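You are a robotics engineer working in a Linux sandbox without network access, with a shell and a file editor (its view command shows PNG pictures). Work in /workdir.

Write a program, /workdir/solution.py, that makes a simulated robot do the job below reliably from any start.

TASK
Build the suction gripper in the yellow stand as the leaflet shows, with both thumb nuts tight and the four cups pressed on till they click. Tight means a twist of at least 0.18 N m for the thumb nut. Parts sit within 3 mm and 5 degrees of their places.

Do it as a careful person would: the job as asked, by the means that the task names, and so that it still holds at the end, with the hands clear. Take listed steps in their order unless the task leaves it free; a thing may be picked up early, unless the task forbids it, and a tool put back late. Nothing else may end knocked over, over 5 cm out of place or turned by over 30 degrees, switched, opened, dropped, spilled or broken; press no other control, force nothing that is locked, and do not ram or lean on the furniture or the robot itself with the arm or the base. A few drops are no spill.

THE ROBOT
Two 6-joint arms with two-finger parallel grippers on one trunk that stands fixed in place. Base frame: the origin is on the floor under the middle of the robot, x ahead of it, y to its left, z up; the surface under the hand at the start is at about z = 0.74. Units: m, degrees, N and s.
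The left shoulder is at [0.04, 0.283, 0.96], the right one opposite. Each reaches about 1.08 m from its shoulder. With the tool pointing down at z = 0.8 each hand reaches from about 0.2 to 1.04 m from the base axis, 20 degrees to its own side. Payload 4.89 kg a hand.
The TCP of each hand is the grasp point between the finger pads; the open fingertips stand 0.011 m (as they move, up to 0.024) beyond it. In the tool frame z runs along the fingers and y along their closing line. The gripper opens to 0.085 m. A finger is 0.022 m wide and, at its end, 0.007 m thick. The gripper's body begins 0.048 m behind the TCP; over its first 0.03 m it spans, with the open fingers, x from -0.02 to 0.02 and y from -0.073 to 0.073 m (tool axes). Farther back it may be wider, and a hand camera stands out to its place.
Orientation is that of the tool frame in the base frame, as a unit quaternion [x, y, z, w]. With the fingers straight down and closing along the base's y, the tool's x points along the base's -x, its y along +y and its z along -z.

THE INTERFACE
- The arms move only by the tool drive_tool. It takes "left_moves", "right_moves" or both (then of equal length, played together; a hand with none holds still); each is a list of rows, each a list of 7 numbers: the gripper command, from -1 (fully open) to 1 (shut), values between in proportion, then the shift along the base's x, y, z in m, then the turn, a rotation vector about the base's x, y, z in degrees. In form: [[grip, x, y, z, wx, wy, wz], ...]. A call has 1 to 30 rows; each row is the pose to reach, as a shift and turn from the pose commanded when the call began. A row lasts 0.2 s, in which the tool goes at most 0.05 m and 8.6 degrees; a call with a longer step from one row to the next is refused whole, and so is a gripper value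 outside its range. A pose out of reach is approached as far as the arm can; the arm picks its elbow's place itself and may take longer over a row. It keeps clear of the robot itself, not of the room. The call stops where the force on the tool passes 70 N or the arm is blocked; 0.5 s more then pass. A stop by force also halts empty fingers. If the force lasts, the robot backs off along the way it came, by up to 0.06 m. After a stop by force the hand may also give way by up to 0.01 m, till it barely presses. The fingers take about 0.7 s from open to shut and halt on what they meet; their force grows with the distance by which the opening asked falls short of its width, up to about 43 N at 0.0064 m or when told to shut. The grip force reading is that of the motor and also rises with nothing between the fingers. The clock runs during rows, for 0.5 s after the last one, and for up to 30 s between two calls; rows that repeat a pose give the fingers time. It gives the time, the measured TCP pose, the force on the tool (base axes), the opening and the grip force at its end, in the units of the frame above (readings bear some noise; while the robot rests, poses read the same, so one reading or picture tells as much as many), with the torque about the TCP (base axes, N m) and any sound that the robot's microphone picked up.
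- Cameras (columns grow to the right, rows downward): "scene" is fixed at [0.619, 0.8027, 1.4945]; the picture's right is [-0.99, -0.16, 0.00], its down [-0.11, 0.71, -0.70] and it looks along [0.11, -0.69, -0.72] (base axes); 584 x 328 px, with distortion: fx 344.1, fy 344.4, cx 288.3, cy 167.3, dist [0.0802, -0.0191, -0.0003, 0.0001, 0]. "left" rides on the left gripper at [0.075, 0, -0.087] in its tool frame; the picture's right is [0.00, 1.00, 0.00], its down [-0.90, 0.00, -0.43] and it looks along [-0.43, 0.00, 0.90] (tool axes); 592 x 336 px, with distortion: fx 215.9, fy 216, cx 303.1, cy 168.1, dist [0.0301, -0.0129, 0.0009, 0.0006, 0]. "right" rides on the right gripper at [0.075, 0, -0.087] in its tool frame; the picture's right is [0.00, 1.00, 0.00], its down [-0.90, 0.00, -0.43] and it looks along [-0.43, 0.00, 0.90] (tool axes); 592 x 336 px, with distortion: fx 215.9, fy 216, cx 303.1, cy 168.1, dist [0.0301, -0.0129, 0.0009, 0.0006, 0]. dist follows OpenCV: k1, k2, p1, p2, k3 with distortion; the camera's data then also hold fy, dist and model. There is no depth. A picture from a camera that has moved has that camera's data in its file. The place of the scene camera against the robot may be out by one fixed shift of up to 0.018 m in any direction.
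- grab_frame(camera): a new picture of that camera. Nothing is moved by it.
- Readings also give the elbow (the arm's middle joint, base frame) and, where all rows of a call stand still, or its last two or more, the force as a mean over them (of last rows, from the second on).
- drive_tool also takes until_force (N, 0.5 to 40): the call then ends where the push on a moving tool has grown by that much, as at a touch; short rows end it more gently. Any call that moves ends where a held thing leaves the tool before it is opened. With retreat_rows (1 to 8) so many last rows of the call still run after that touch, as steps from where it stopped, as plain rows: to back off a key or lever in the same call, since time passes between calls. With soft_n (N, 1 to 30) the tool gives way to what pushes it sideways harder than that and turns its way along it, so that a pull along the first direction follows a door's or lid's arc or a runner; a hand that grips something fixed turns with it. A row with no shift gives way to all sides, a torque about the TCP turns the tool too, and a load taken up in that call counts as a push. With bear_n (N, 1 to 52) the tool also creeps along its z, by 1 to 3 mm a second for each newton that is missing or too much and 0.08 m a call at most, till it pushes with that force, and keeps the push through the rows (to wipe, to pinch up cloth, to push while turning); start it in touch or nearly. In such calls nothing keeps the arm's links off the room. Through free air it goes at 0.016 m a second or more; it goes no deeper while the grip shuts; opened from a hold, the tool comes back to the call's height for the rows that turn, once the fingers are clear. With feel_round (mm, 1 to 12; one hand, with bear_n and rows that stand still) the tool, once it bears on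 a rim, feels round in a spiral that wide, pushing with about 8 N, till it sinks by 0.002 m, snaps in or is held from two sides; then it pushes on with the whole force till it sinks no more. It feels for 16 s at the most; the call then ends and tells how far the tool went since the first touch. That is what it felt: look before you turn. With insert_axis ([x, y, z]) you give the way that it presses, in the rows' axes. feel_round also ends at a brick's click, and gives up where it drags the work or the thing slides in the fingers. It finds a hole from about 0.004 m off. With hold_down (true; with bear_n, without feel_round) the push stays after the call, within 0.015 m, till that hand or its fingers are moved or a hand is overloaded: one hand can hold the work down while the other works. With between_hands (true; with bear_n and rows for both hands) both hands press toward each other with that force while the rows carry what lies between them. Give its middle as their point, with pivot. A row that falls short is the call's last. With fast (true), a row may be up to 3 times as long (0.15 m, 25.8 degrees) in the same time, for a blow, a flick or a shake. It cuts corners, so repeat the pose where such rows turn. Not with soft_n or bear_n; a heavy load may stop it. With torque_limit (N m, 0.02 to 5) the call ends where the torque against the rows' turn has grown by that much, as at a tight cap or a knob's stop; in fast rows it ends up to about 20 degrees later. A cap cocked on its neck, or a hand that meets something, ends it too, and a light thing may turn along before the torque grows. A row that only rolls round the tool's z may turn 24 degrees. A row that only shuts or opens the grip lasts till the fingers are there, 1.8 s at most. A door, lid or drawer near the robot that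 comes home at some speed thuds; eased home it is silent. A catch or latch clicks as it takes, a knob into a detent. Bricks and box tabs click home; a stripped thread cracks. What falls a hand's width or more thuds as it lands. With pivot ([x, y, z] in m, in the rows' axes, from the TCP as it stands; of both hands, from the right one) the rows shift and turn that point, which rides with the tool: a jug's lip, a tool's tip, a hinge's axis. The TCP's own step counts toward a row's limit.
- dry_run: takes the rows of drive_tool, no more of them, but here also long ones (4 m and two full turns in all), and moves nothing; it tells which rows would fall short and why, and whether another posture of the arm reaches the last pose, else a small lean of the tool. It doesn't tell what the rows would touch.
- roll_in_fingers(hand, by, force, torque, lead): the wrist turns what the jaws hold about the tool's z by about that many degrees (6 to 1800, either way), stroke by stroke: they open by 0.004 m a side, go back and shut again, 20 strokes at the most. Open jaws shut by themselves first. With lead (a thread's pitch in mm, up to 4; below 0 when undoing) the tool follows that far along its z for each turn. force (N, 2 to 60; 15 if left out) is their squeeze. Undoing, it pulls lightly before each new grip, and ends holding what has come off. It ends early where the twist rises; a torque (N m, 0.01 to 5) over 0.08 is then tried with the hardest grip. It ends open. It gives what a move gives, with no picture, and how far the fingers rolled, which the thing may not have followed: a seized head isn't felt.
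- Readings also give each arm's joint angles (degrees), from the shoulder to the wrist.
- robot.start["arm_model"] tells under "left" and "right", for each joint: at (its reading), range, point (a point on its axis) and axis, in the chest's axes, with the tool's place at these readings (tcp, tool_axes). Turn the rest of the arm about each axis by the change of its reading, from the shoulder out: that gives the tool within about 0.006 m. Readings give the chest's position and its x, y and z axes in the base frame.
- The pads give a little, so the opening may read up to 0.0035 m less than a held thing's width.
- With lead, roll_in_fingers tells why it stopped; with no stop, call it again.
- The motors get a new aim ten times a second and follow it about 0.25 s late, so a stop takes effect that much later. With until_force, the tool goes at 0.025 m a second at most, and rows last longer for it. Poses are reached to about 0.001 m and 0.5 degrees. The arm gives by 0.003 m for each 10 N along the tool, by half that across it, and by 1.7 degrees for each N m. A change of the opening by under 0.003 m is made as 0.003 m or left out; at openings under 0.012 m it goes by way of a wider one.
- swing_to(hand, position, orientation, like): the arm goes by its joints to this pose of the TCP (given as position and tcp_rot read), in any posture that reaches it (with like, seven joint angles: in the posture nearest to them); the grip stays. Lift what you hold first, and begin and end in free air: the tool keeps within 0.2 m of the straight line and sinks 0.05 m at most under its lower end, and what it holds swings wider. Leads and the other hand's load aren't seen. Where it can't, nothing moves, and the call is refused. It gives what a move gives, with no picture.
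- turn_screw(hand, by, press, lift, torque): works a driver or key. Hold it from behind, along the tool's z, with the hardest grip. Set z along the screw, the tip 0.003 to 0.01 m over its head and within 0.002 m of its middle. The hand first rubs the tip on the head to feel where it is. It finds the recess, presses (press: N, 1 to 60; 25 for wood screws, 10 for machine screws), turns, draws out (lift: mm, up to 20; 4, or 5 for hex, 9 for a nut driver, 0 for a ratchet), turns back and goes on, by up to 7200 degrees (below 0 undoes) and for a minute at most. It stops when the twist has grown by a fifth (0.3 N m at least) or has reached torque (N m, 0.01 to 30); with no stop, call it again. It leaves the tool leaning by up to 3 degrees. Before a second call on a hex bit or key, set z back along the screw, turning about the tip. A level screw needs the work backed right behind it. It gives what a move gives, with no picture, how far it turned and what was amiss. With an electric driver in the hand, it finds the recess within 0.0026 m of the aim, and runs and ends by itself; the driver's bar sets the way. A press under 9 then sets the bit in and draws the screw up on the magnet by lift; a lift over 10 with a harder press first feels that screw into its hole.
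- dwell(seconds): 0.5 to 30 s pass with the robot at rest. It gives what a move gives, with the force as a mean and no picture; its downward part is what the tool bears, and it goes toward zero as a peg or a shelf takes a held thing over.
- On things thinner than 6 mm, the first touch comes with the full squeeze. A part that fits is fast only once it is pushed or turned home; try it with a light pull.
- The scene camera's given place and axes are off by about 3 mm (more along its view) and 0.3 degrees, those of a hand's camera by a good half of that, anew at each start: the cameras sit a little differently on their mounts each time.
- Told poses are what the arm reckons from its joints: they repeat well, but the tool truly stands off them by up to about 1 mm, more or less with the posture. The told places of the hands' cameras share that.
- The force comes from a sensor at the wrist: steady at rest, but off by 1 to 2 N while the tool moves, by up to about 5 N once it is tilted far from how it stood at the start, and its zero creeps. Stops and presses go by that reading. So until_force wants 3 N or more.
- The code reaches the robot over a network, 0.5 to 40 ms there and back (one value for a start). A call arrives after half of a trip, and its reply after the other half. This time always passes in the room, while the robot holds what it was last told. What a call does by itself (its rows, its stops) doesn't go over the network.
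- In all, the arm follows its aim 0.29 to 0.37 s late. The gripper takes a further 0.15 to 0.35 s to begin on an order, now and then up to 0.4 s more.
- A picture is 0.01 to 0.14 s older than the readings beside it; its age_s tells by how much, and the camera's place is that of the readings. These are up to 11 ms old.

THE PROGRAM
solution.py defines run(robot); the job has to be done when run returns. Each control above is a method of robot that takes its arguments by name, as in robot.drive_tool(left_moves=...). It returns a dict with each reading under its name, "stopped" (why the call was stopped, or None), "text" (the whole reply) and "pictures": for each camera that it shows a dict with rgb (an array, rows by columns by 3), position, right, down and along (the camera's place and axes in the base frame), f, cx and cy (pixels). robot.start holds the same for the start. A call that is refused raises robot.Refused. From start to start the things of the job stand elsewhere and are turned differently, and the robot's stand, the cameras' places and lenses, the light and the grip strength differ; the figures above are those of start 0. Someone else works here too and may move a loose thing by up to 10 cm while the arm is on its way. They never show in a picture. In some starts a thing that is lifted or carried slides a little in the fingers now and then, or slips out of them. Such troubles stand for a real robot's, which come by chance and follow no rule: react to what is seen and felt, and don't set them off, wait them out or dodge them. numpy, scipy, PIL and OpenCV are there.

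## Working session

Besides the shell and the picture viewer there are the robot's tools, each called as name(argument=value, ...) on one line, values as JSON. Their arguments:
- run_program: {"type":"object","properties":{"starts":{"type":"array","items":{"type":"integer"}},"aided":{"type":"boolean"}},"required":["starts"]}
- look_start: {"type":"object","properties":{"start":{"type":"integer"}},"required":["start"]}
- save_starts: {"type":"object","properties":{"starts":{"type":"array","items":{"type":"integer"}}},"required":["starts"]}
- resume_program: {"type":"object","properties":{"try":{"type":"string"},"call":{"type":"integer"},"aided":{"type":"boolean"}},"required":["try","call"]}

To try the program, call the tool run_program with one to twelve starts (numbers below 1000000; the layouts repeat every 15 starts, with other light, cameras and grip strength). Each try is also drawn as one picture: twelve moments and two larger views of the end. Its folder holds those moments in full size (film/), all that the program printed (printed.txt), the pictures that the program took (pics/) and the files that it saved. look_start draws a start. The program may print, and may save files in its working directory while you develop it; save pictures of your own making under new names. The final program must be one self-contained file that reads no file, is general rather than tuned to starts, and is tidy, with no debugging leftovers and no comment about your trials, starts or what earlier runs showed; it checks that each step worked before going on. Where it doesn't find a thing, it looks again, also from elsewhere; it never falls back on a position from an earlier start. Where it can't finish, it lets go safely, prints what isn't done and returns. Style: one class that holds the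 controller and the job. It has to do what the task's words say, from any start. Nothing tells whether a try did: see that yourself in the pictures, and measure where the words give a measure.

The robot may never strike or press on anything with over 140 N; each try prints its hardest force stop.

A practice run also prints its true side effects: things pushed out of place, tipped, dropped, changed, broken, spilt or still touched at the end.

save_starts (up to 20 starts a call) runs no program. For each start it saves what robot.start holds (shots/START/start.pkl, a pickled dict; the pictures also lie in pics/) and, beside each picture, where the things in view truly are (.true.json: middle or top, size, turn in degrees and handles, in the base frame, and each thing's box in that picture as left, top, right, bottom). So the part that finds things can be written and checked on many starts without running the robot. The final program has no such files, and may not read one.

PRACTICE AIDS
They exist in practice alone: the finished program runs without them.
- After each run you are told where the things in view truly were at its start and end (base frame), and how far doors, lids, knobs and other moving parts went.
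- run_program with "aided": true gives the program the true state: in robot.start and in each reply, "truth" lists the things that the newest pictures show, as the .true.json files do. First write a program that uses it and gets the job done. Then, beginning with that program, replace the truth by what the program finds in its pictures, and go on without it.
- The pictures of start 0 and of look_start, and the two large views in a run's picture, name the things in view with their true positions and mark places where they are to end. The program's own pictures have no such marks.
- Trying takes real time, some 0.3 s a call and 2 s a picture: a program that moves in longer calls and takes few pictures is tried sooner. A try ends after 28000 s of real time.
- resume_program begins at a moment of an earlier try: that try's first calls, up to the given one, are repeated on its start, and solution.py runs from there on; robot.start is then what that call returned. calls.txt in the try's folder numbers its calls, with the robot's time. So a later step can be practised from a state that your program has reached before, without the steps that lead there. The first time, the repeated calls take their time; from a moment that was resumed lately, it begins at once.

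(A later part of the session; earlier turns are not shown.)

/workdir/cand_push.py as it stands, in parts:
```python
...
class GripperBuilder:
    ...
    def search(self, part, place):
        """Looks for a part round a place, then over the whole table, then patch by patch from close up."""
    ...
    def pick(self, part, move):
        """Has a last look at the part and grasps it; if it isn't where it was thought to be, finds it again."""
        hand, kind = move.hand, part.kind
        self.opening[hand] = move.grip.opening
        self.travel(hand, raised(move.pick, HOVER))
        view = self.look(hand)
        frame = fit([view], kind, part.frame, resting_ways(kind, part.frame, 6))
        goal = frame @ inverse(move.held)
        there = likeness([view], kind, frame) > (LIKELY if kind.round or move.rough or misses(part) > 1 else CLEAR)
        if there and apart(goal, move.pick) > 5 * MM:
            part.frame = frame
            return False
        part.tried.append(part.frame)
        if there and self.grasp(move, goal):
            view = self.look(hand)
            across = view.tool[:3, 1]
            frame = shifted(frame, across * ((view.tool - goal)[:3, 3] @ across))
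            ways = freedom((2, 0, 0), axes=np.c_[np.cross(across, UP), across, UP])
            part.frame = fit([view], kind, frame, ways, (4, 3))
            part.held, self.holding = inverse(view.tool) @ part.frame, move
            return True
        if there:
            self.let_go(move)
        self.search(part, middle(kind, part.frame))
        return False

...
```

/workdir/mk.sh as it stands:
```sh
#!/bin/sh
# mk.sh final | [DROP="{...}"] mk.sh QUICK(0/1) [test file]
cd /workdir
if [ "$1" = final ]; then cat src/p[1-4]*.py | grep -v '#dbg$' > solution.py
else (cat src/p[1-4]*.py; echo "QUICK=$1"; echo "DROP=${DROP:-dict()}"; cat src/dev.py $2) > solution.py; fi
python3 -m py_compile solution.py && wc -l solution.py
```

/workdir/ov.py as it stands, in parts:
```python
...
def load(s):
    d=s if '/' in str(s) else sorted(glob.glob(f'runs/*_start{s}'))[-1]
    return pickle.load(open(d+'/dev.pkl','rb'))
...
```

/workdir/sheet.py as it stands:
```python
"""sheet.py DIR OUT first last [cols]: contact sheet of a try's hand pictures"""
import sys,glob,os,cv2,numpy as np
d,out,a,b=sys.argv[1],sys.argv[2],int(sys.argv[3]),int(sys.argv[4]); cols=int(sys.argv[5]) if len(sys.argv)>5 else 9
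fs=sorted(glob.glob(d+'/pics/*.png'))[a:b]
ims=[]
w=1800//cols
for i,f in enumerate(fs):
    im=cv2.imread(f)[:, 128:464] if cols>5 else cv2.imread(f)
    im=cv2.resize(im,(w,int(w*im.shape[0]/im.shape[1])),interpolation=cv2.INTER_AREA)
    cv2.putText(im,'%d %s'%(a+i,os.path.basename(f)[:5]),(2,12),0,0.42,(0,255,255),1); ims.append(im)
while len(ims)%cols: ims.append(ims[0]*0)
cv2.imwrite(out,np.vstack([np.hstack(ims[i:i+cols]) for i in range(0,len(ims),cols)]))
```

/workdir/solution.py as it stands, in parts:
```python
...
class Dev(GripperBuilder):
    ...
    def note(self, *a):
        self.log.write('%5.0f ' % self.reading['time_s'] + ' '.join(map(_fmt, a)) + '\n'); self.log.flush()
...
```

```bash
cd /workdir && cut -c1-190 runs/055_start430/log.txt
```

```text
  232 SEARCH gasket [0.930 0.215 0.740]
  242   found gasket 0.54 [0.927 0.212 0.751] 9.46
  258   found gasket 0.29 [0.930 0.214 0.745] 0.00
  300   found gasket 0.63 [0.934 0.212 0.742] 0.00
  300   found gasket 0.24 [0.904 0.186 0.770] 73.93
  320   found gasket 0.37 [0.930 0.213 0.742] 0.00
  320 spotted gasket 0.37 [0.930 0.213 0.742] 0.00
  320 PLAN gasket drag left 13.2 (0.940 0.110 0.766 3 10_0)>(0.935 0.193 0.766 3 10_0)
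  330 hover 0.33 [1.2 -1.2] 0.22
  334 held 0.22 [-1.0 -0.1 -0.0]
  341 SEARCH gasket [0.927 0.295 0.740]
  348   found gasket 0.57 [0.919 0.281 0.758] 11.5
  362   found gasket 0.38 [0.926 0.284 0.745] 4.71
  362 spotted gasket 0.38 [0.926 0.284 0.745] 4.71
  362 PLAN gasket final left 9.2 (0.921 0.358 0.763 -85 -1_-5)>(0.850 0.282 0.811 -90 0_0)
  373 sight 0.31 [-0.4 5.4 -0.2] [-0.0 -0.0 0.1]
  375 hover 0.26 [-1.2 3.2] -1.20
  375 SEARCH gasket [0.926 0.284 0.740]
  381   found gasket 0.54 [0.917 0.284 0.760] 12.8
  396   found gasket 0.38 [0.926 0.284 0.746] 5.14
  396 spotted gasket 0.38 [0.926 0.284 0.746] 5.14
  396 PLAN gasket final left 9.2 (0.921 0.358 0.764 -85 -1_-5)>(0.850 0.288 0.810 -90 0_0)
  407 sight 0.28 [-0.1 0.2 -0.4] [0.1 -0.0 -0.0]
  409 hover 0.27 [-0.8 3.6] -1.41
  409 SEARCH gasket [0.926 0.284 0.740]
  415   found gasket 0.55 [0.918 0.283 0.759] 12.45
  430   found gasket 0.40 [0.926 0.284 0.745] 4.82
  430 spotted gasket 0.40 [0.926 0.284 0.745] 4.82
  430 PLAN gasket drag left 18.6 (0.920 0.360 0.765 95 0_0)>(0.943 0.380 0.767 95 0_-0)
  438 hover 0.13 [1.5 -2.3] -1.26
  438 SEARCH gasket [0.926 0.284 0.740]
  447   found gasket 0.51 [0.916 0.284 0.761] 13.7
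  447   found gasket 0.30 [0.897 0.300 0.789] 82.79
  462   found gasket 0.39 [0.926 0.285 0.746] 5.05
  462 spotted gasket 0.39 [0.926 0.285 0.746] 5.05
  462 PLAN gasket final left 9.2 (0.921 0.358 0.763 -85 -1_-5)>(0.849 0.288 0.810 -90 0_0)
  462 PLAN gasket final left 9.2 (0.921 0.358 0.763 -85 -1_-5)>(0.849 0.288 0.810 -90 0_0)
  473 sight 0.29 [0.0 -0.2 -0.3] [0.0 0.0 0.1]
  475 hover 0.27 [-1.2 3.1] -1.22
  480 grip 39.6 2.10 [0.7 -0.4 1.6]
  483 SEARCH gasket [0.926 0.285 0.740]
  489   found gasket 0.58 [0.917 0.282 0.756] 11.19
  504   found gasket 0.38 [0.924 0.284 0.745] 4.53
  504 spotted gasket 0.38 [0.924 0.284 0.745] 4.53
  504 PLAN gasket drag left 19.0 (0.915 0.359 0.764 -84 0_0)>(0.944 0.349 0.766 -84 0_-0)
  516 hover 0.32 [-0.6 2.9] -0.89
  533 grip 0.00 20.9 [0.3 0.2 4.3]
  536 SEARCH gasket [0.924 0.284 0.740]
  542   found gasket 0.61 [0.919 0.281 0.752] 10.24
  558   found gasket 0.37 [0.924 0.284 0.745] 4.83
  558 spotted gasket 0.37 [0.924 0.284 0.745] 4.83
  558 PLAN gasket final left 8.1 (0.917 0.357 0.763 -83 -1_-5)>(0.849 0.288 0.810 -90 0_0)
  569 sight 0.29 [-0.1 -0.1 -0.4] [0.1 -0.0 -0.0]
  571 hover 0.25 [-1.2 3.3] -1.25
  576 grip 39.2 0.90 [0.6 -0.2 1.8]
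  580 SEARCH gasket [0.924 0.284 0.740]
  586   found gasket 0.64 [0.918 0.281 0.749] 8.93
  601   found gasket 0.36 [0.922 0.282 0.749] 17.15
  601 spotted gasket 0.36 [0.922 0.282 0.749] 17.15
  601 PLAN gasket drag left 16.3 (0.913 0.357 0.762 -83 0_0)>(0.943 0.357 0.764 -83 0_-0)
  601 PLAN gasket drag left 17.2 (0.913 0.357 0.763 -83 0_0)>(0.943 0.357 0.765 -83 0_-0)
  616 hover 0.29 [-1.4 6.3] 0.09
  616 PLAN gasket drag left 18.3 (0.911 0.363 0.762 -83 0_0)>(0.942 0.363 0.764 -83 0_0)
  618 hover 0.33 [-0.1 0.8] -0.08
  624 grip 46 30.2 [0.2 0.1 0.3]
  624 held 0.11 [0.9 -0.0 -0.1]
  630 SEARCH gasket [0.951 0.290 0.740]
  636   found gasket 0.66 [0.948 0.281 0.751] 8.75
  651   found gasket 0.39 [0.951 0.282 0.742] 0.00
  651 spotted gasket 0.39 [0.951 0.282 0.742] 0.00
  651 PLAN gasket final left 17.5 (0.951 0.282 0.762 -83 0_0)>(0.849 0.214 0.814 -90 0_0)
  662 sight 0.30 [-0.1 -1.2 -0.2] [-0.1 -0.0 -0.1]
  664 hover 0.57 [0.4 -1.4] 0.12
  670 grip 46 30.4 [-0.1 -0.1 0.5]
  670 held 0.42 [-0.9 -0.1 0.5]
  673 in hand 0.83 [-0.8 0.4 -4.2] [0.2 -0.0 -0.1]
  676 pressed [0.1 0.2 29.9] (-0.30 0.80 2.10) False
  686 FELT [-0.9 -4.1 -5.0] (0.00 1.30 2.00) True : it sank and bears again, or is held from
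  689 sits 0.71 [-0.9 -3.4 -3.4]
  689 PLAN cup bar final left 18.7 (0.706 0.205 0.766 74 0_0)>(0.849 0.213 0.822 90 0_0)
  696 sight 0.46 [1.5 -3.2 -0.2] [0.0 0.0 -0.0]
  698 hover 0.34 [2.0 -1.7] -0.06
  698 SEARCH cup bar [0.706 0.205 0.740]
  706   found cup bar 0.51 [0.709 0.205 0.756] 0.00
  706   found cup bar 0.33 [0.759 0.193 0.782] 41.89
  706   found cup bar 0.23 [0.702 0.219 0.836] 41.16
  706   found cup bar 0.21 [0.726 0.267 0.756] 0.00
  728   found cup bar 0.45 [0.708 0.204 0.756] 0.00
  728 spotted cup bar 0.45 [0.708 0.204 0.756] 0.00
  728 PLAN cup bar final left 18.7 (0.708 0.204 0.766 74 0_0)>(0.851 0.209 0.822 90 0_0)
  743 sight 0.46 [-0.1 -0.1 -0.2] [-0.0 -0.0 0.1]
  745 hover 0.33 [0.1 -0.7] 0.21
  745 SEARCH cup bar [0.708 0.204 0.740]
  754   found cup bar 0.49 [0.710 0.205 0.756] 0.00
  754   found cup bar 0.32 [0.760 0.219 0.790] 41.36
  754   found cup bar 0.24 [0.704 0.219 0.836] 41.45
  754   found cup bar 0.20 [0.726 0.267 0.756] 0.00
  776   found cup bar 0.44 [0.709 0.204 0.756] 0.00
  776 spotted cup bar 0.44 [0.709 0.204 0.756] 0.00
  776 PLAN cup bar drag left 18.1 (0.740 0.313 0.762 74 0_0)>(0.734 0.342 0.764 74 0_0)
  791 hover 0.33 [0.7 -1.4] 0.98
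  797 grip 46.4 29.8 [0.1 -0.2 0.7]
  797 held 0.17 [1.3 -0.0 0.2]
  802 SEARCH cup bar [0.704 0.231 0.740]
  810   found cup bar 0.41 [0.707 0.234 0.756] 0.00
  810   found cup bar 0.37 [0.757 0.220 0.785] 41.65
  810   found cup bar 0.24 [0.700 0.227 0.837] 41.01
  833   found cup bar 0.45 [0.705 0.233 0.756] 0.00
  833 spotted cup bar 0.45 [0.705 0.233 0.756] 0.00
  833 PLAN cup bar final left 18.7 (0.705 0.233 0.766 75 0_0)>(0.851 0.209 0.822 90 0_0)
  849 sight 0.45 [-0.1 -0.2 -0.1] [-0.0 -0.0 -0.0]
  852 hover 0.33 [-0.3 -0.7] 0.20
  852 SEARCH cup bar [0.705 0.233 0.740]
  860   found cup bar 0.45 [0.707 0.234 0.756] 0.00
  860   found cup bar 0.26 [0.698 0.226 0.839] 41.16
  860   found cup bar 0.21 [0.762 0.228 0.786] 38.74
  860   found cup bar 0.21 [0.722 0.296 0.756] 0.00
  882   found cup bar 0.44 [0.706 0.232 0.756] 0.00
  882 spotted cup bar 0.44 [0.706 0.232 0.756] 0.00
  882 PLAN cup bar final left 18.7 (0.706 0.232 0.766 75 0_0)>(0.850 0.209 0.822 90 0_0)
  899 sight 0.47 [-0.1 -0.1 -0.3] [-0.1 -0.0 -0.0]
  901 hover 0.35 [-0.5 -0.3] 0.16
  901 SEARCH cup bar [0.706 0.232 0.740]
  910   found cup bar 0.51 [0.706 0.234 0.756] 0.00
  910   found cup bar 0.37 [0.756 0.221 0.785] 41.68
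  910   found cup bar 0.27 [0.701 0.227 0.837] 41.17
  910   found cup bar 0.24 [0.721 0.296 0.756] 0.00
  931   found cup bar 0.45 [0.705 0.233 0.756] 0.00
  931 spotted cup bar 0.45 [0.705 0.233 0.756] 0.00
  931 PLAN cup bar drag left 20.6 (0.735 0.342 0.762 75 0_0)>(0.705 0.342 0.764 75 0_0)
  948 hover 0.35 [0.6 -1.4] 0.84
  954 grip 46 30.8 [-0.1 0.3 0.2]
  954 held 0.16 [1.6 -0.3 0.1]
  960 SEARCH cup bar [0.676 0.230 0.740]
  968   found cup bar 0.38 [0.747 0.219 0.786] 38.1
  968   found cup bar 0.36 [0.679 0.233 0.756] 0.00
  968   found cup bar 0.31 [0.661 0.167 0.756] 0.00
  968   found cup bar 0.29 [0.684 0.225 0.838] 37.27
 1016   found cup bar 0.44 [0.677 0.232 0.756] 0.00
 1016 spotted cup bar 0.44 [0.677 0.232 0.756] 0.00
 1016 PLAN cup bar final left 18.7 (0.677 0.232 0.766 76 0_0)>(0.850 0.209 0.822 90 0_0)
 1033 sight 0.44 [0.2 0.2 -0.2] [-0.0 -0.0 -0.0]
 1035 hover 0.33 [-0.4 -1.1] 0.14
 1035 SEARCH cup bar [0.677 0.232 0.740]
 1044   found cup bar 0.48 [0.679 0.233 0.756] 0.00
 1044   found cup bar 0.37 [0.746 0.215 0.787] 38.2
 1044   found cup bar 0.33 [0.661 0.167 0.756] 0.00
 1044   found cup bar 0.28 [0.685 0.226 0.838] 37.6
 1066   found cup bar 0.45 [0.677 0.232 0.756] 0.00
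 1066 spotted cup bar 0.45 [0.677 0.232 0.756] 0.00
 1066 PLAN cup bar final left 18.7 (0.677 0.232 0.766 76 0_0)>(0.851 0.209 0.822 90 0_0)
 1083 sight 0.46 [-0.2 0.2 -0.1] [-0.0 -0.0 0.0]
 1085 hover 0.34 [-0.4 -1.0] 0.21
 1085 SEARCH cup bar [0.677 0.232 0.740]
 1093   found cup bar 0.50 [0.678 0.233 0.756] 0.00
 1093   found cup bar 0.40 [0.745 0.215 0.787] 38.09
 1093   found cup bar 0.29 [0.684 0.226 0.839] 37.17
 1093   found cup bar 0.23 [0.692 0.296 0.756] 0.00
 1115   found cup bar 0.45 [0.678 0.232 0.756] 0.00
 1115 spotted cup bar 0.45 [0.678 0.232 0.756] 0.00
 1115 PLAN cup bar drag left 19.4 (0.705 0.341 0.762 76 0_0)>(0.736 0.341 0.764 76 0_0)
 1132 hover 0.34 [0.1 0.8] 0.47
 1138 grip 46.4 30.6 [0.5 -0.3 0.1]
 1138 held 0.30 [-0.5 0.7 0.1]
 1143 SEARCH cup bar [0.708 0.232 0.740]
 1152   found cup bar 0.47 [0.709 0.232 0.756] 0.00
 1152   found cup bar 0.31 [0.761 0.196 0.786] 42.13
 1152   found cup bar 0.28 [0.702 0.226 0.837] 41.44
 1152   found cup bar 0.22 [0.723 0.295 0.756] 0.00
 1174   found cup bar 0.44 [0.708 0.231 0.756] 0.00
 1174 spotted cup bar 0.44 [0.708 0.231 0.756] 0.00
 1174 PLAN cup bar final left 18.7 (0.708 0.231 0.766 75 0_0)>(0.850 0.209 0.822 90 0_0)
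 1174 PLAN cup bar final left 18.7 (0.708 0.231 0.766 75 0_0)>(0.850 0.209 0.822 90 0_0)
 1191 sight 0.45 [0.2 -0.1 -0.2] [-0.0 -0.0 -0.1]
 1193 hover 0.33 [-0.1 -0.4] 0.19
 1199 grip 46 30.2 [-0.5 -0.1 -0.4]
 1199 held 0.26 [-0.1 0.0 -0.4]
 1203 in hand 0.55 [0.9 2.2 -4.4] [-0.0 0.0 0.1]
 1214 pressed [0.0 0.1 -4.4] (0.40 1.10 -1.50) True
 1218 sits 0.70 [0.2 0.1 -5.0]
```

View /workdir/runs/055_start430/film.png

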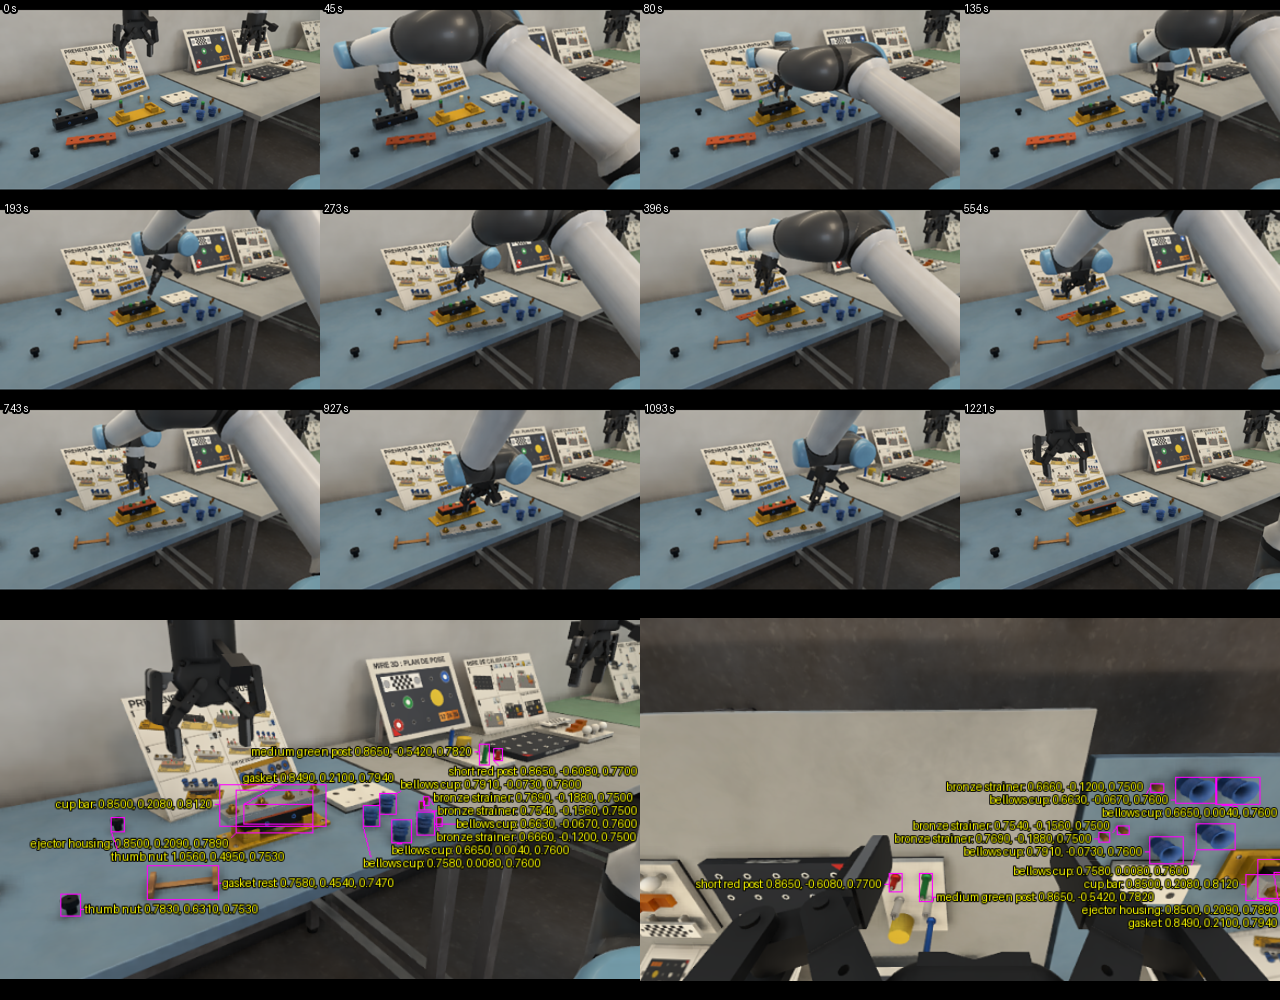

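```bash
cd /workdir && grep -n "def misses" -A8 src/p3_planning.py && grep -n "def plan_move" -A42 src/p3_planning.py && python3 - <<'E'
import glob,re,collections
import numpy as np
d=collections.defaultdict(list)
for f in sorted(glob.glob('runs/0[34]*/log.txt')+glob.glob('runs/05*/log.txt')):
    last=None
    L=open(f).read().split('\n')
    for i,l in enumerate(L):
        m=re.search(r'PLAN (.*?) (final|drag|rough|stage)',l)
        if m: last=(m.group(1),m.group(2))
        m=re.search(r'hover ([-\d.]+)',l)
        if m and last and last[0] in('cup bar','gasket','housing') and last[1]=='final': d[last[0]].append((float(m.group(1)),f[5:17],'SEARCH' in L[i+1]))
for k,v in d.items():
    v.sort(); print(k,len(v),'median',np.median([x[0] for x in v])); print('  ',[(a,b[:3]+b[9:],int(c)) for a,b,c in v[:22]])
E
```

```text
357:def misses(part):
358-    """How often the part has been gone for where it still is."""
359-    return sum(apart(frame, part.frame) < 10 * MM for frame in part.tried)
360-
361-
362-def gap_between(first, second):
363-    return cdist(*(apply(thing.frame, filled(thing.kind.bodies, 10 * MM)) for thing in (first, second))).min()
364-
365-
366:def plan_move(part, heights, top, seat, step=None):
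367-    """The move that takes the part to its seat, else one that leaves it where and how a later move can, or None.
368-    A part that the fingers have missed twice is first taken roughly."""
369-    kind, frame, room, roughly = part.kind, part.frame, room_in(heights), misses(part) % 3 == 2
370-    standing = upright(frame) if kind.round else not rolled_over(frame)
371-    if standing and step and not roughly:
372-        move = best_move(kind, frame, [(seat, 0)], standing_grips(kind, frame),
373-                         range(-step.tilt, step.tilt + 1, 10), room)
374-        if move:
375-            return changed(move, final=True)
376-    over_seat = tool_pose(seat[:3, 3] + (HOVER + kind.handles[0].floor + 27 * MM) * UP)
377-    hands = [hand for hand in SIDE if arm_posture(hand, over_seat).stretch < REACH] or list(SIDE)
378-    spots = free_spots(kind, frame, heights, top, seat, hands)
379-    if standing:
380-        grips = standing_grips(kind, pose(TABLE * UP), (None, 5 * MM) if kind.round else [None])
381-        move = best_move(kind, frame, spots, grips, range(-45, 46, 5), room)
382-    else:
383-        move = (righting_move if kind.round else tumbling_move)(kind, frame, spots, room)
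384-    if move and not roughly:
385-        return move
386-    if kind.round:
387-        return rescue_move(kind, frame, spots, room) or move
388-    return dragging_move(kind, frame, top, room) or move or pushing_move(kind, frame, top, room)
housing 54 median 0.725
   [(0.47, '034220', 0), (0.47, '047320', 0), (0.52, '047319', 0), (0.53, '034218', 0), (0.54, '035223', 0), (0.56, '030215', 0), (0.56, '034218', 0), (0.57, '034217', 0), (0.57, '039307', 0), (0.59, '030208', 0), (0.61, '034220', 0), (0.63, '035222', 0), (0.64, '030212', 0), (0.64, '030215', 0), (0.64, '039305', 0), (0.64, '047313', 0), (0.66, '039311', 0), (0.66, '050402', 0), (0.68, '030212', 0), (0.7, '034216', 0), (0.7, '035227', 0), (0.7, '047317', 0)]
gasket 66 median 0.78
   [(0.25, '055430', 0), (0.26, '055430', 1), (0.27, '055430', 0), (0.27, '055430', 1), (0.57, '055430', 0), (0.61, '034216', 0), (0.66, '030209', 0), (0.68, '034218', 0), (0.69, '030208', 0), (0.71, '035226', 0), (0.73, '050409', 0), (0.74, '047314', 0), (0.74, '050402', 0), (0.75, '035223', 0), (0.75, '039303', 0), (0.75, '047314', 0), (0.76, '034221', 0), (0.76, '035225', 0), (0.76, '035227', 0), (0.76, '039301', 0), (0.76, '039308', 0), (0.76, '047314', 0)]
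cup bar 88 median 0.65
   [(0.27, '034218', 1), (0.29, '034218', 1), (0.31, '034218', 0), (0.32, '034218', 1), (0.32, '034218', 1), (0.32, '034218', 1), (0.33, '055430', 0), (0.33, '055430', 1), (0.33, '055430', 1), (0.33, '055430', 1), (0.34, '055430', 1), (0.34, '055430', 1), (0.35, '055430', 1), (0.36, '034218', 0), (0.37, '034218', 0), (0.37, '034218', 0), (0.38, '034218', 0), (0.38, '047313', 0), (0.54, '030208', 0), (0.54, '034218', 0), (0.54, '035227', 0), (0.54, '039300', 0)]
```

```bash
cd /workdir && python3 sheet.py runs/054_start432 pics/a.png 11 200 16; ls runs/054_start432/pics | wc -l; ls runs/054_start431/pics | wc -l
```

```text
396
206
```

View /workdir/runs/054_start432/film.png

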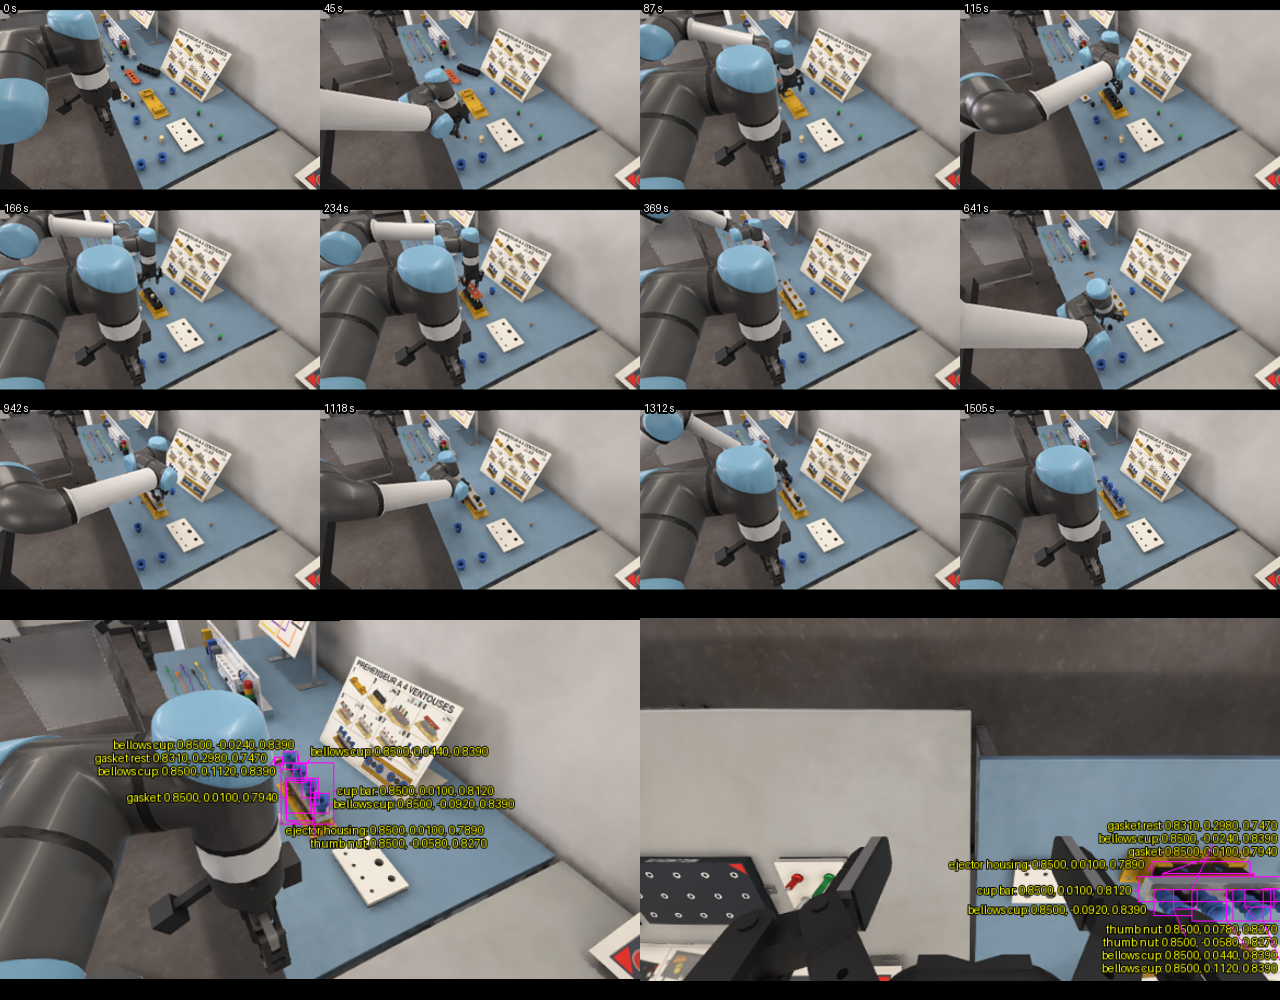

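```bash
cd /workdir && cat sheet.py; python3 - <<'E'
import glob,json,re
calls=[l.split() for l in open('runs/054_start432/calls.txt')]
t=[c[1] for c in calls if len(c)>3 and c[3]=='grab_frame']
fs=sorted(glob.glob('runs/054_start432/pics/*.json'))
print(len(t),len(fs))
out=[]
for f in fs[3:]:
    if 'true' in f: continue
    j=json.load(open(f)); p=j.get('position')
    out.append('%s:(%.2f %.2f %.2f)'%(f.split('/')[-1][:5],*p))
print(' '.join(out))
print([c[1] for c in calls if len(c)>3 and c[3]=='roll_in_fingers'])
E
```

```text
"""sheet.py DIR OUT first last [cols]: contact sheet of a try's hand pictures"""
import sys,glob,os,cv2,numpy as np
d,out,a,b=sys.argv[1],sys.argv[2],int(sys.argv[3]),int(sys.argv[4]); cols=int(sys.argv[5]) if len(sys.argv)>5 else 9
fs=sorted(glob.glob(d+'/pics/*.png'))[a:b]
ims=[]
w=1800//cols
for i,f in enumerate(fs):
    im=cv2.imread(f)[:, 128:464] if cols>5 else cv2.imread(f)
    im=cv2.resize(im,(w,int(w*im.shape[0]/im.shape[1])),interpolation=cv2.INTER_AREA)
    cv2.putText(im,'%d %s'%(a+i,os.path.basename(f)[:5]),(2,12),0,0.42,(0,255,255),1); ims.append(im)
while len(ims)%cols: ims.append(ims[0]*0)
cv2.imwrite(out,np.vstack([np.hstack(ims[i:i+cols]) for i in range(0,len(ims),cols)]))
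195 198
003_l:(0.64 0.45 1.04) 006_l:(0.78 0.45 1.04) 008_l:(0.76 0.15 1.04) 010_l:(0.64 0.15 1.04) 014_r:(0.64 -0.30 1.04) 016_r:(0.78 -0.30 1.04) 019_r:(0.76 -0.08 1.04) 021_r:(0.64 -0.08 1.04) 025_l:(0.77 0.11 0.89) 028_l:(0.77 -0.09 0.89) 032_r:(0.64 -0.12 0.88) 034_r:(0.64 -0.28 0.88) 037_r:(0.95 -0.17 0.84) 039_r:(0.97 -0.37 0.86) 043_l:(0.79 0.01 0.91) 048_l:(0.79 0.01 0.87) 050_l:(0.85 0.19 0.91) 060_l:(0.84 0.09 0.91) 062_l:(0.91 0.36 0.91) 067_l:(0.91 0.36 0.86) 070_l:(0.84 0.09 0.92) 076_l:(0.84 0.09 0.93) 080_r:(0.78 -0.01 0.94) 082_r:(0.70 -0.26 0.92) 087_r:(0.70 -0.27 0.88) 089_r:(0.78 -0.01 0.95) 096_r:(0.78 -0.01 0.95) 098_r:(0.93 -0.21 0.89) 103_r:(0.93 -0.21 0.84) 105_r:(0.65 -0.05 0.89) 115_l:(0.85 0.12 0.94) 117_l:(0.74 0.05 0.92) 121_l:(0.74 0.05 0.88) 124_l:(0.85 0.12 0.95) 132_l:(0.85 0.12 0.95) 135_r:(0.85 -0.13 0.91) 138_r:(0.92 -0.36 0.90) 142_r:(0.92 -0.36 0.85) 145_r:(0.85 -0.13 0.92) 150_r:(0.85 -0.12 0.92) 154_l:(0.85 0.09 0.95) 156_l:(0.83 0.37 0.91) 160_l:(0.83 0.37 0.86) 163_l:(0.85 0.09 0.96) 174_l:(0.85 0.09 0.94) 176_l:(0.85 0.09 0.95) 178_l:(0.68 0.28 0.90) 182_l:(0.68 0.28 0.85) 188_l:(0.67 0.23 0.93) 190_l:(0.67 -0.02 0.93) 193_l:(0.74 0.27 0.93) 195_l:(0.61 0.13 0.93) 197_l:(0.74 -0.02 0.93) 201_l:(0.85 0.09 0.95) 203_l:(0.75 0.20 0.90) 207_l:(0.75 0.20 0.85) 209_l:(0.85 0.09 0.96) 220_l:(0.85 0.09 0.95) 222_l:(0.78 0.10 0.97) 224_l:(0.73 0.43 0.91) 229_l:(0.73 0.43 0.87) 231_l:(0.78 0.10 0.98) 245_l:(0.77 0.06 0.99) 248_r:(0.77 -0.08 0.97) 250_r:(0.66 0.02 0.91) 254_l:(0.63 0.16 0.93) 256_l:(0.63 -0.09 0.93) 259_r:(0.75 0.04 0.92) 261_r:(0.75 -0.13 0.92) 263_r:(0.63 -0.02 0.92) 265_r:(0.63 -0.18 0.92) 268_r:(0.71 -0.18 0.90) 272_r:(0.71 -0.18 0.86) 280_r:(0.65 -0.02 0.93) 282_r:(0.65 -0.27 0.93) 284_r:(0.69 -0.07 0.88) 287_r:(0.69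 -0.23 0.88) 289_r:(0.67 -0.06 0.84) 295_r:(0.65 -0.03 0.93) 297_r:(0.65 -0.27 0.93) 299_r:(0.69 -0.07 0.88) 301_r:(0.69 -0.23 0.88) 303_r:(0.67 -0.06 0.84) 310_r:(0.65 -0.03 0.93) 312_r:(0.65 -0.27 0.93) 314_r:(0.69 -0.07 0.88) 316_r:(0.69 -0.23 0.88) 318_r:(0.68 -0.17 0.90) 322_r:(0.68 -0.17 0.86) 331_r:(0.65 -0.03 0.93) 333_r:(0.65 -0.27 0.93) 335_r:(0.69 -0.07 0.88) 337_r:(0.69 -0.23 0.88) 339_r:(0.64 -0.22 0.91) 343_r:(0.64 -0.22 0.86) 345_r:(0.66 0.04 0.91) 353_r:(0.67 -0.24 0.84) 359_r:(0.65 -0.02 0.93) 361_r:(0.66 -0.27 0.93) 363_r:(0.69 -0.07 0.88) 365_r:(0.69 -0.23 0.88) 367_r:(0.69 -0.17 0.90) 371_r:(0.69 -0.17 0.86) 380_r:(0.66 -0.02 0.93) 382_r:(0.66 -0.27 0.93) 384_r:(0.69 -0.07 0.88) 386_r:(0.69 -0.23 0.88) 388_r:(0.67 -0.24 0.84) 392_r:(0.67 -0.24 0.80) 394_r:(0.79 -0.20 0.92) 402_r:(0.70 -0.05 0.85) 406_r:(0.70 -0.05 0.81) 408_r:(0.80 -0.21 0.93) 415_r:(0.78 -0.08 0.97) 417_r:(0.70 -0.18 0.91) 421_r:(0.70 -0.18 0.87) 423_r:(0.78 -0.08 0.98) 440_r:(0.78 -0.10 0.99) 444_l:(0.85 0.19 0.96) 446_l:(0.92 0.29 0.91) 450_l:(0.92 0.29 0.86) 452_l:(0.85 0.19 0.97) 459_l:(0.85 0.19 0.99) 461_l:(0.85 0.12 0.96) 463_l:(0.71 0.13 0.91) 467_l:(0.71 0.13 0.86) 469_l:(0.85 0.12 0.97) 474_l:(0.85 0.12 0.99) 477_r:(0.85 -0.12 0.95) 479_r:(0.70 0.04 0.89) 488_l:(0.69 0.17 0.93) 490_l:(0.69 -0.08 0.93) 492_l:(0.81 0.14 0.95) 494_l:(0.81 -0.02 0.95) 496_l:(0.81 0.10 0.94) 498_l:(0.81 -0.06 0.94) 500_l:(0.73 0.12 0.91) 502_l:(0.73 -0.04 0.90) 504_l:(0.68 0.04 0.87) 508_l:(0.69 0.04 0.82) 517_l:(0.65 0.14 0.93) 519_l:(0.65 -0.11 0.93) 521_l:(0.81 0.15 0.95) 523_l:(0.81 -0.02 0.95) 525_l:(0.68 0.09 0.87) 527_l:(0.68 -0.07 0.87) 530_l:(0.78 0.13 0.85) 534_l:(0.78 0.13 0.81) 536_l:(0.69 0.00 0.92) 545_r:(0.85 -0.11 0.95) 548_r:(0.67 -0.05 0.89) 552_r:(0.67 -0.04 0.85) 554_r:(0.85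 -0.11 0.96) 563_r:(0.85 -0.11 0.97) 566_r:(0.85 0.01 0.93) 568_r:(0.94 -0.28 0.88) 572_r:(0.94 -0.28 0.83) 574_r:(0.85 0.01 0.94) 579_r:(0.85 0.01 0.96) 582_l:(0.93 0.14 0.85) 586_l:(0.94 0.14 0.81) 588_l:(0.80 0.23 0.85) 596_l:(0.83 0.19 0.98) 598_l:(0.90 0.27 0.91) 602_l:(0.90 0.27 0.86) 604_l:(0.83 0.19 0.99) 609_l:(0.83 0.18 1.00) 614_l:(0.83 0.12 0.98) 616_l:(0.69 -0.01 0.91) 619_r:(0.61 0.04 0.93) 621_r:(0.61 -0.21 0.93) 623_r:(0.63 -0.05 0.89) 625_r:(0.63 -0.22 0.89) 628_l:(0.83 0.12 0.98) 630_l:(0.68 -0.06 0.91) 634_l:(0.68 -0.06 0.87) 637_l:(0.83 0.12 0.99) 646_l:(0.83 0.12 1.00) 652_r:(0.85 -0.10 0.98) 654_r:(0.57 -0.34 0.91) 658_r:(0.57 -0.34 0.86) 660_r:(0.85 -0.10 0.99) 669_r:(0.85 -0.10 0.99) 674_r:(0.83 -0.16 0.98) 676_r:(0.68 -0.39 0.91) 680_r:(0.68 -0.39 0.87) 686_r:(0.70 -0.06 0.93) 688_r:(0.70 -0.31 0.93) 690_r:(0.69 -0.15 0.89) 692_r:(0.69 -0.32 0.89) 694_r:(0.83 -0.16 0.98) 696_r:(0.69 -0.26 0.91) 700_r:(0.69 -0.26 0.87) 702_r:(0.83 -0.16 0.99) 709_r:(0.83 -0.16 1.00)
['445.0', '509.7', '545.4', '558.1', '941.8', '1006.5', '1042.4', '1055.7']
```

```bash
cd /workdir && cp -r src src_old9 && sed -i 's/move.rough or misses(part) > 1 else CLEAR/move.rough or misses(part) else CLEAR/' src/p4_builder.py && ./mk.sh final && diff cand_push.py solution.py; awk 'length>120' solution.py | wc -l; grep -c "note(" solution.py; python3 -m pyflakes solution.py 2>/dev/null | head; cp solution.py cand_056.py
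```

```text
1540 solution.py
1282c1282
<         there = likeness([view], kind, frame) > (LIKELY if kind.round or move.rough or misses(part) > 1 else CLEAR)
---
>         there = likeness([view], kind, frame) > (LIKELY if kind.round or move.rough or misses(part) else CLEAR)
0
0
```

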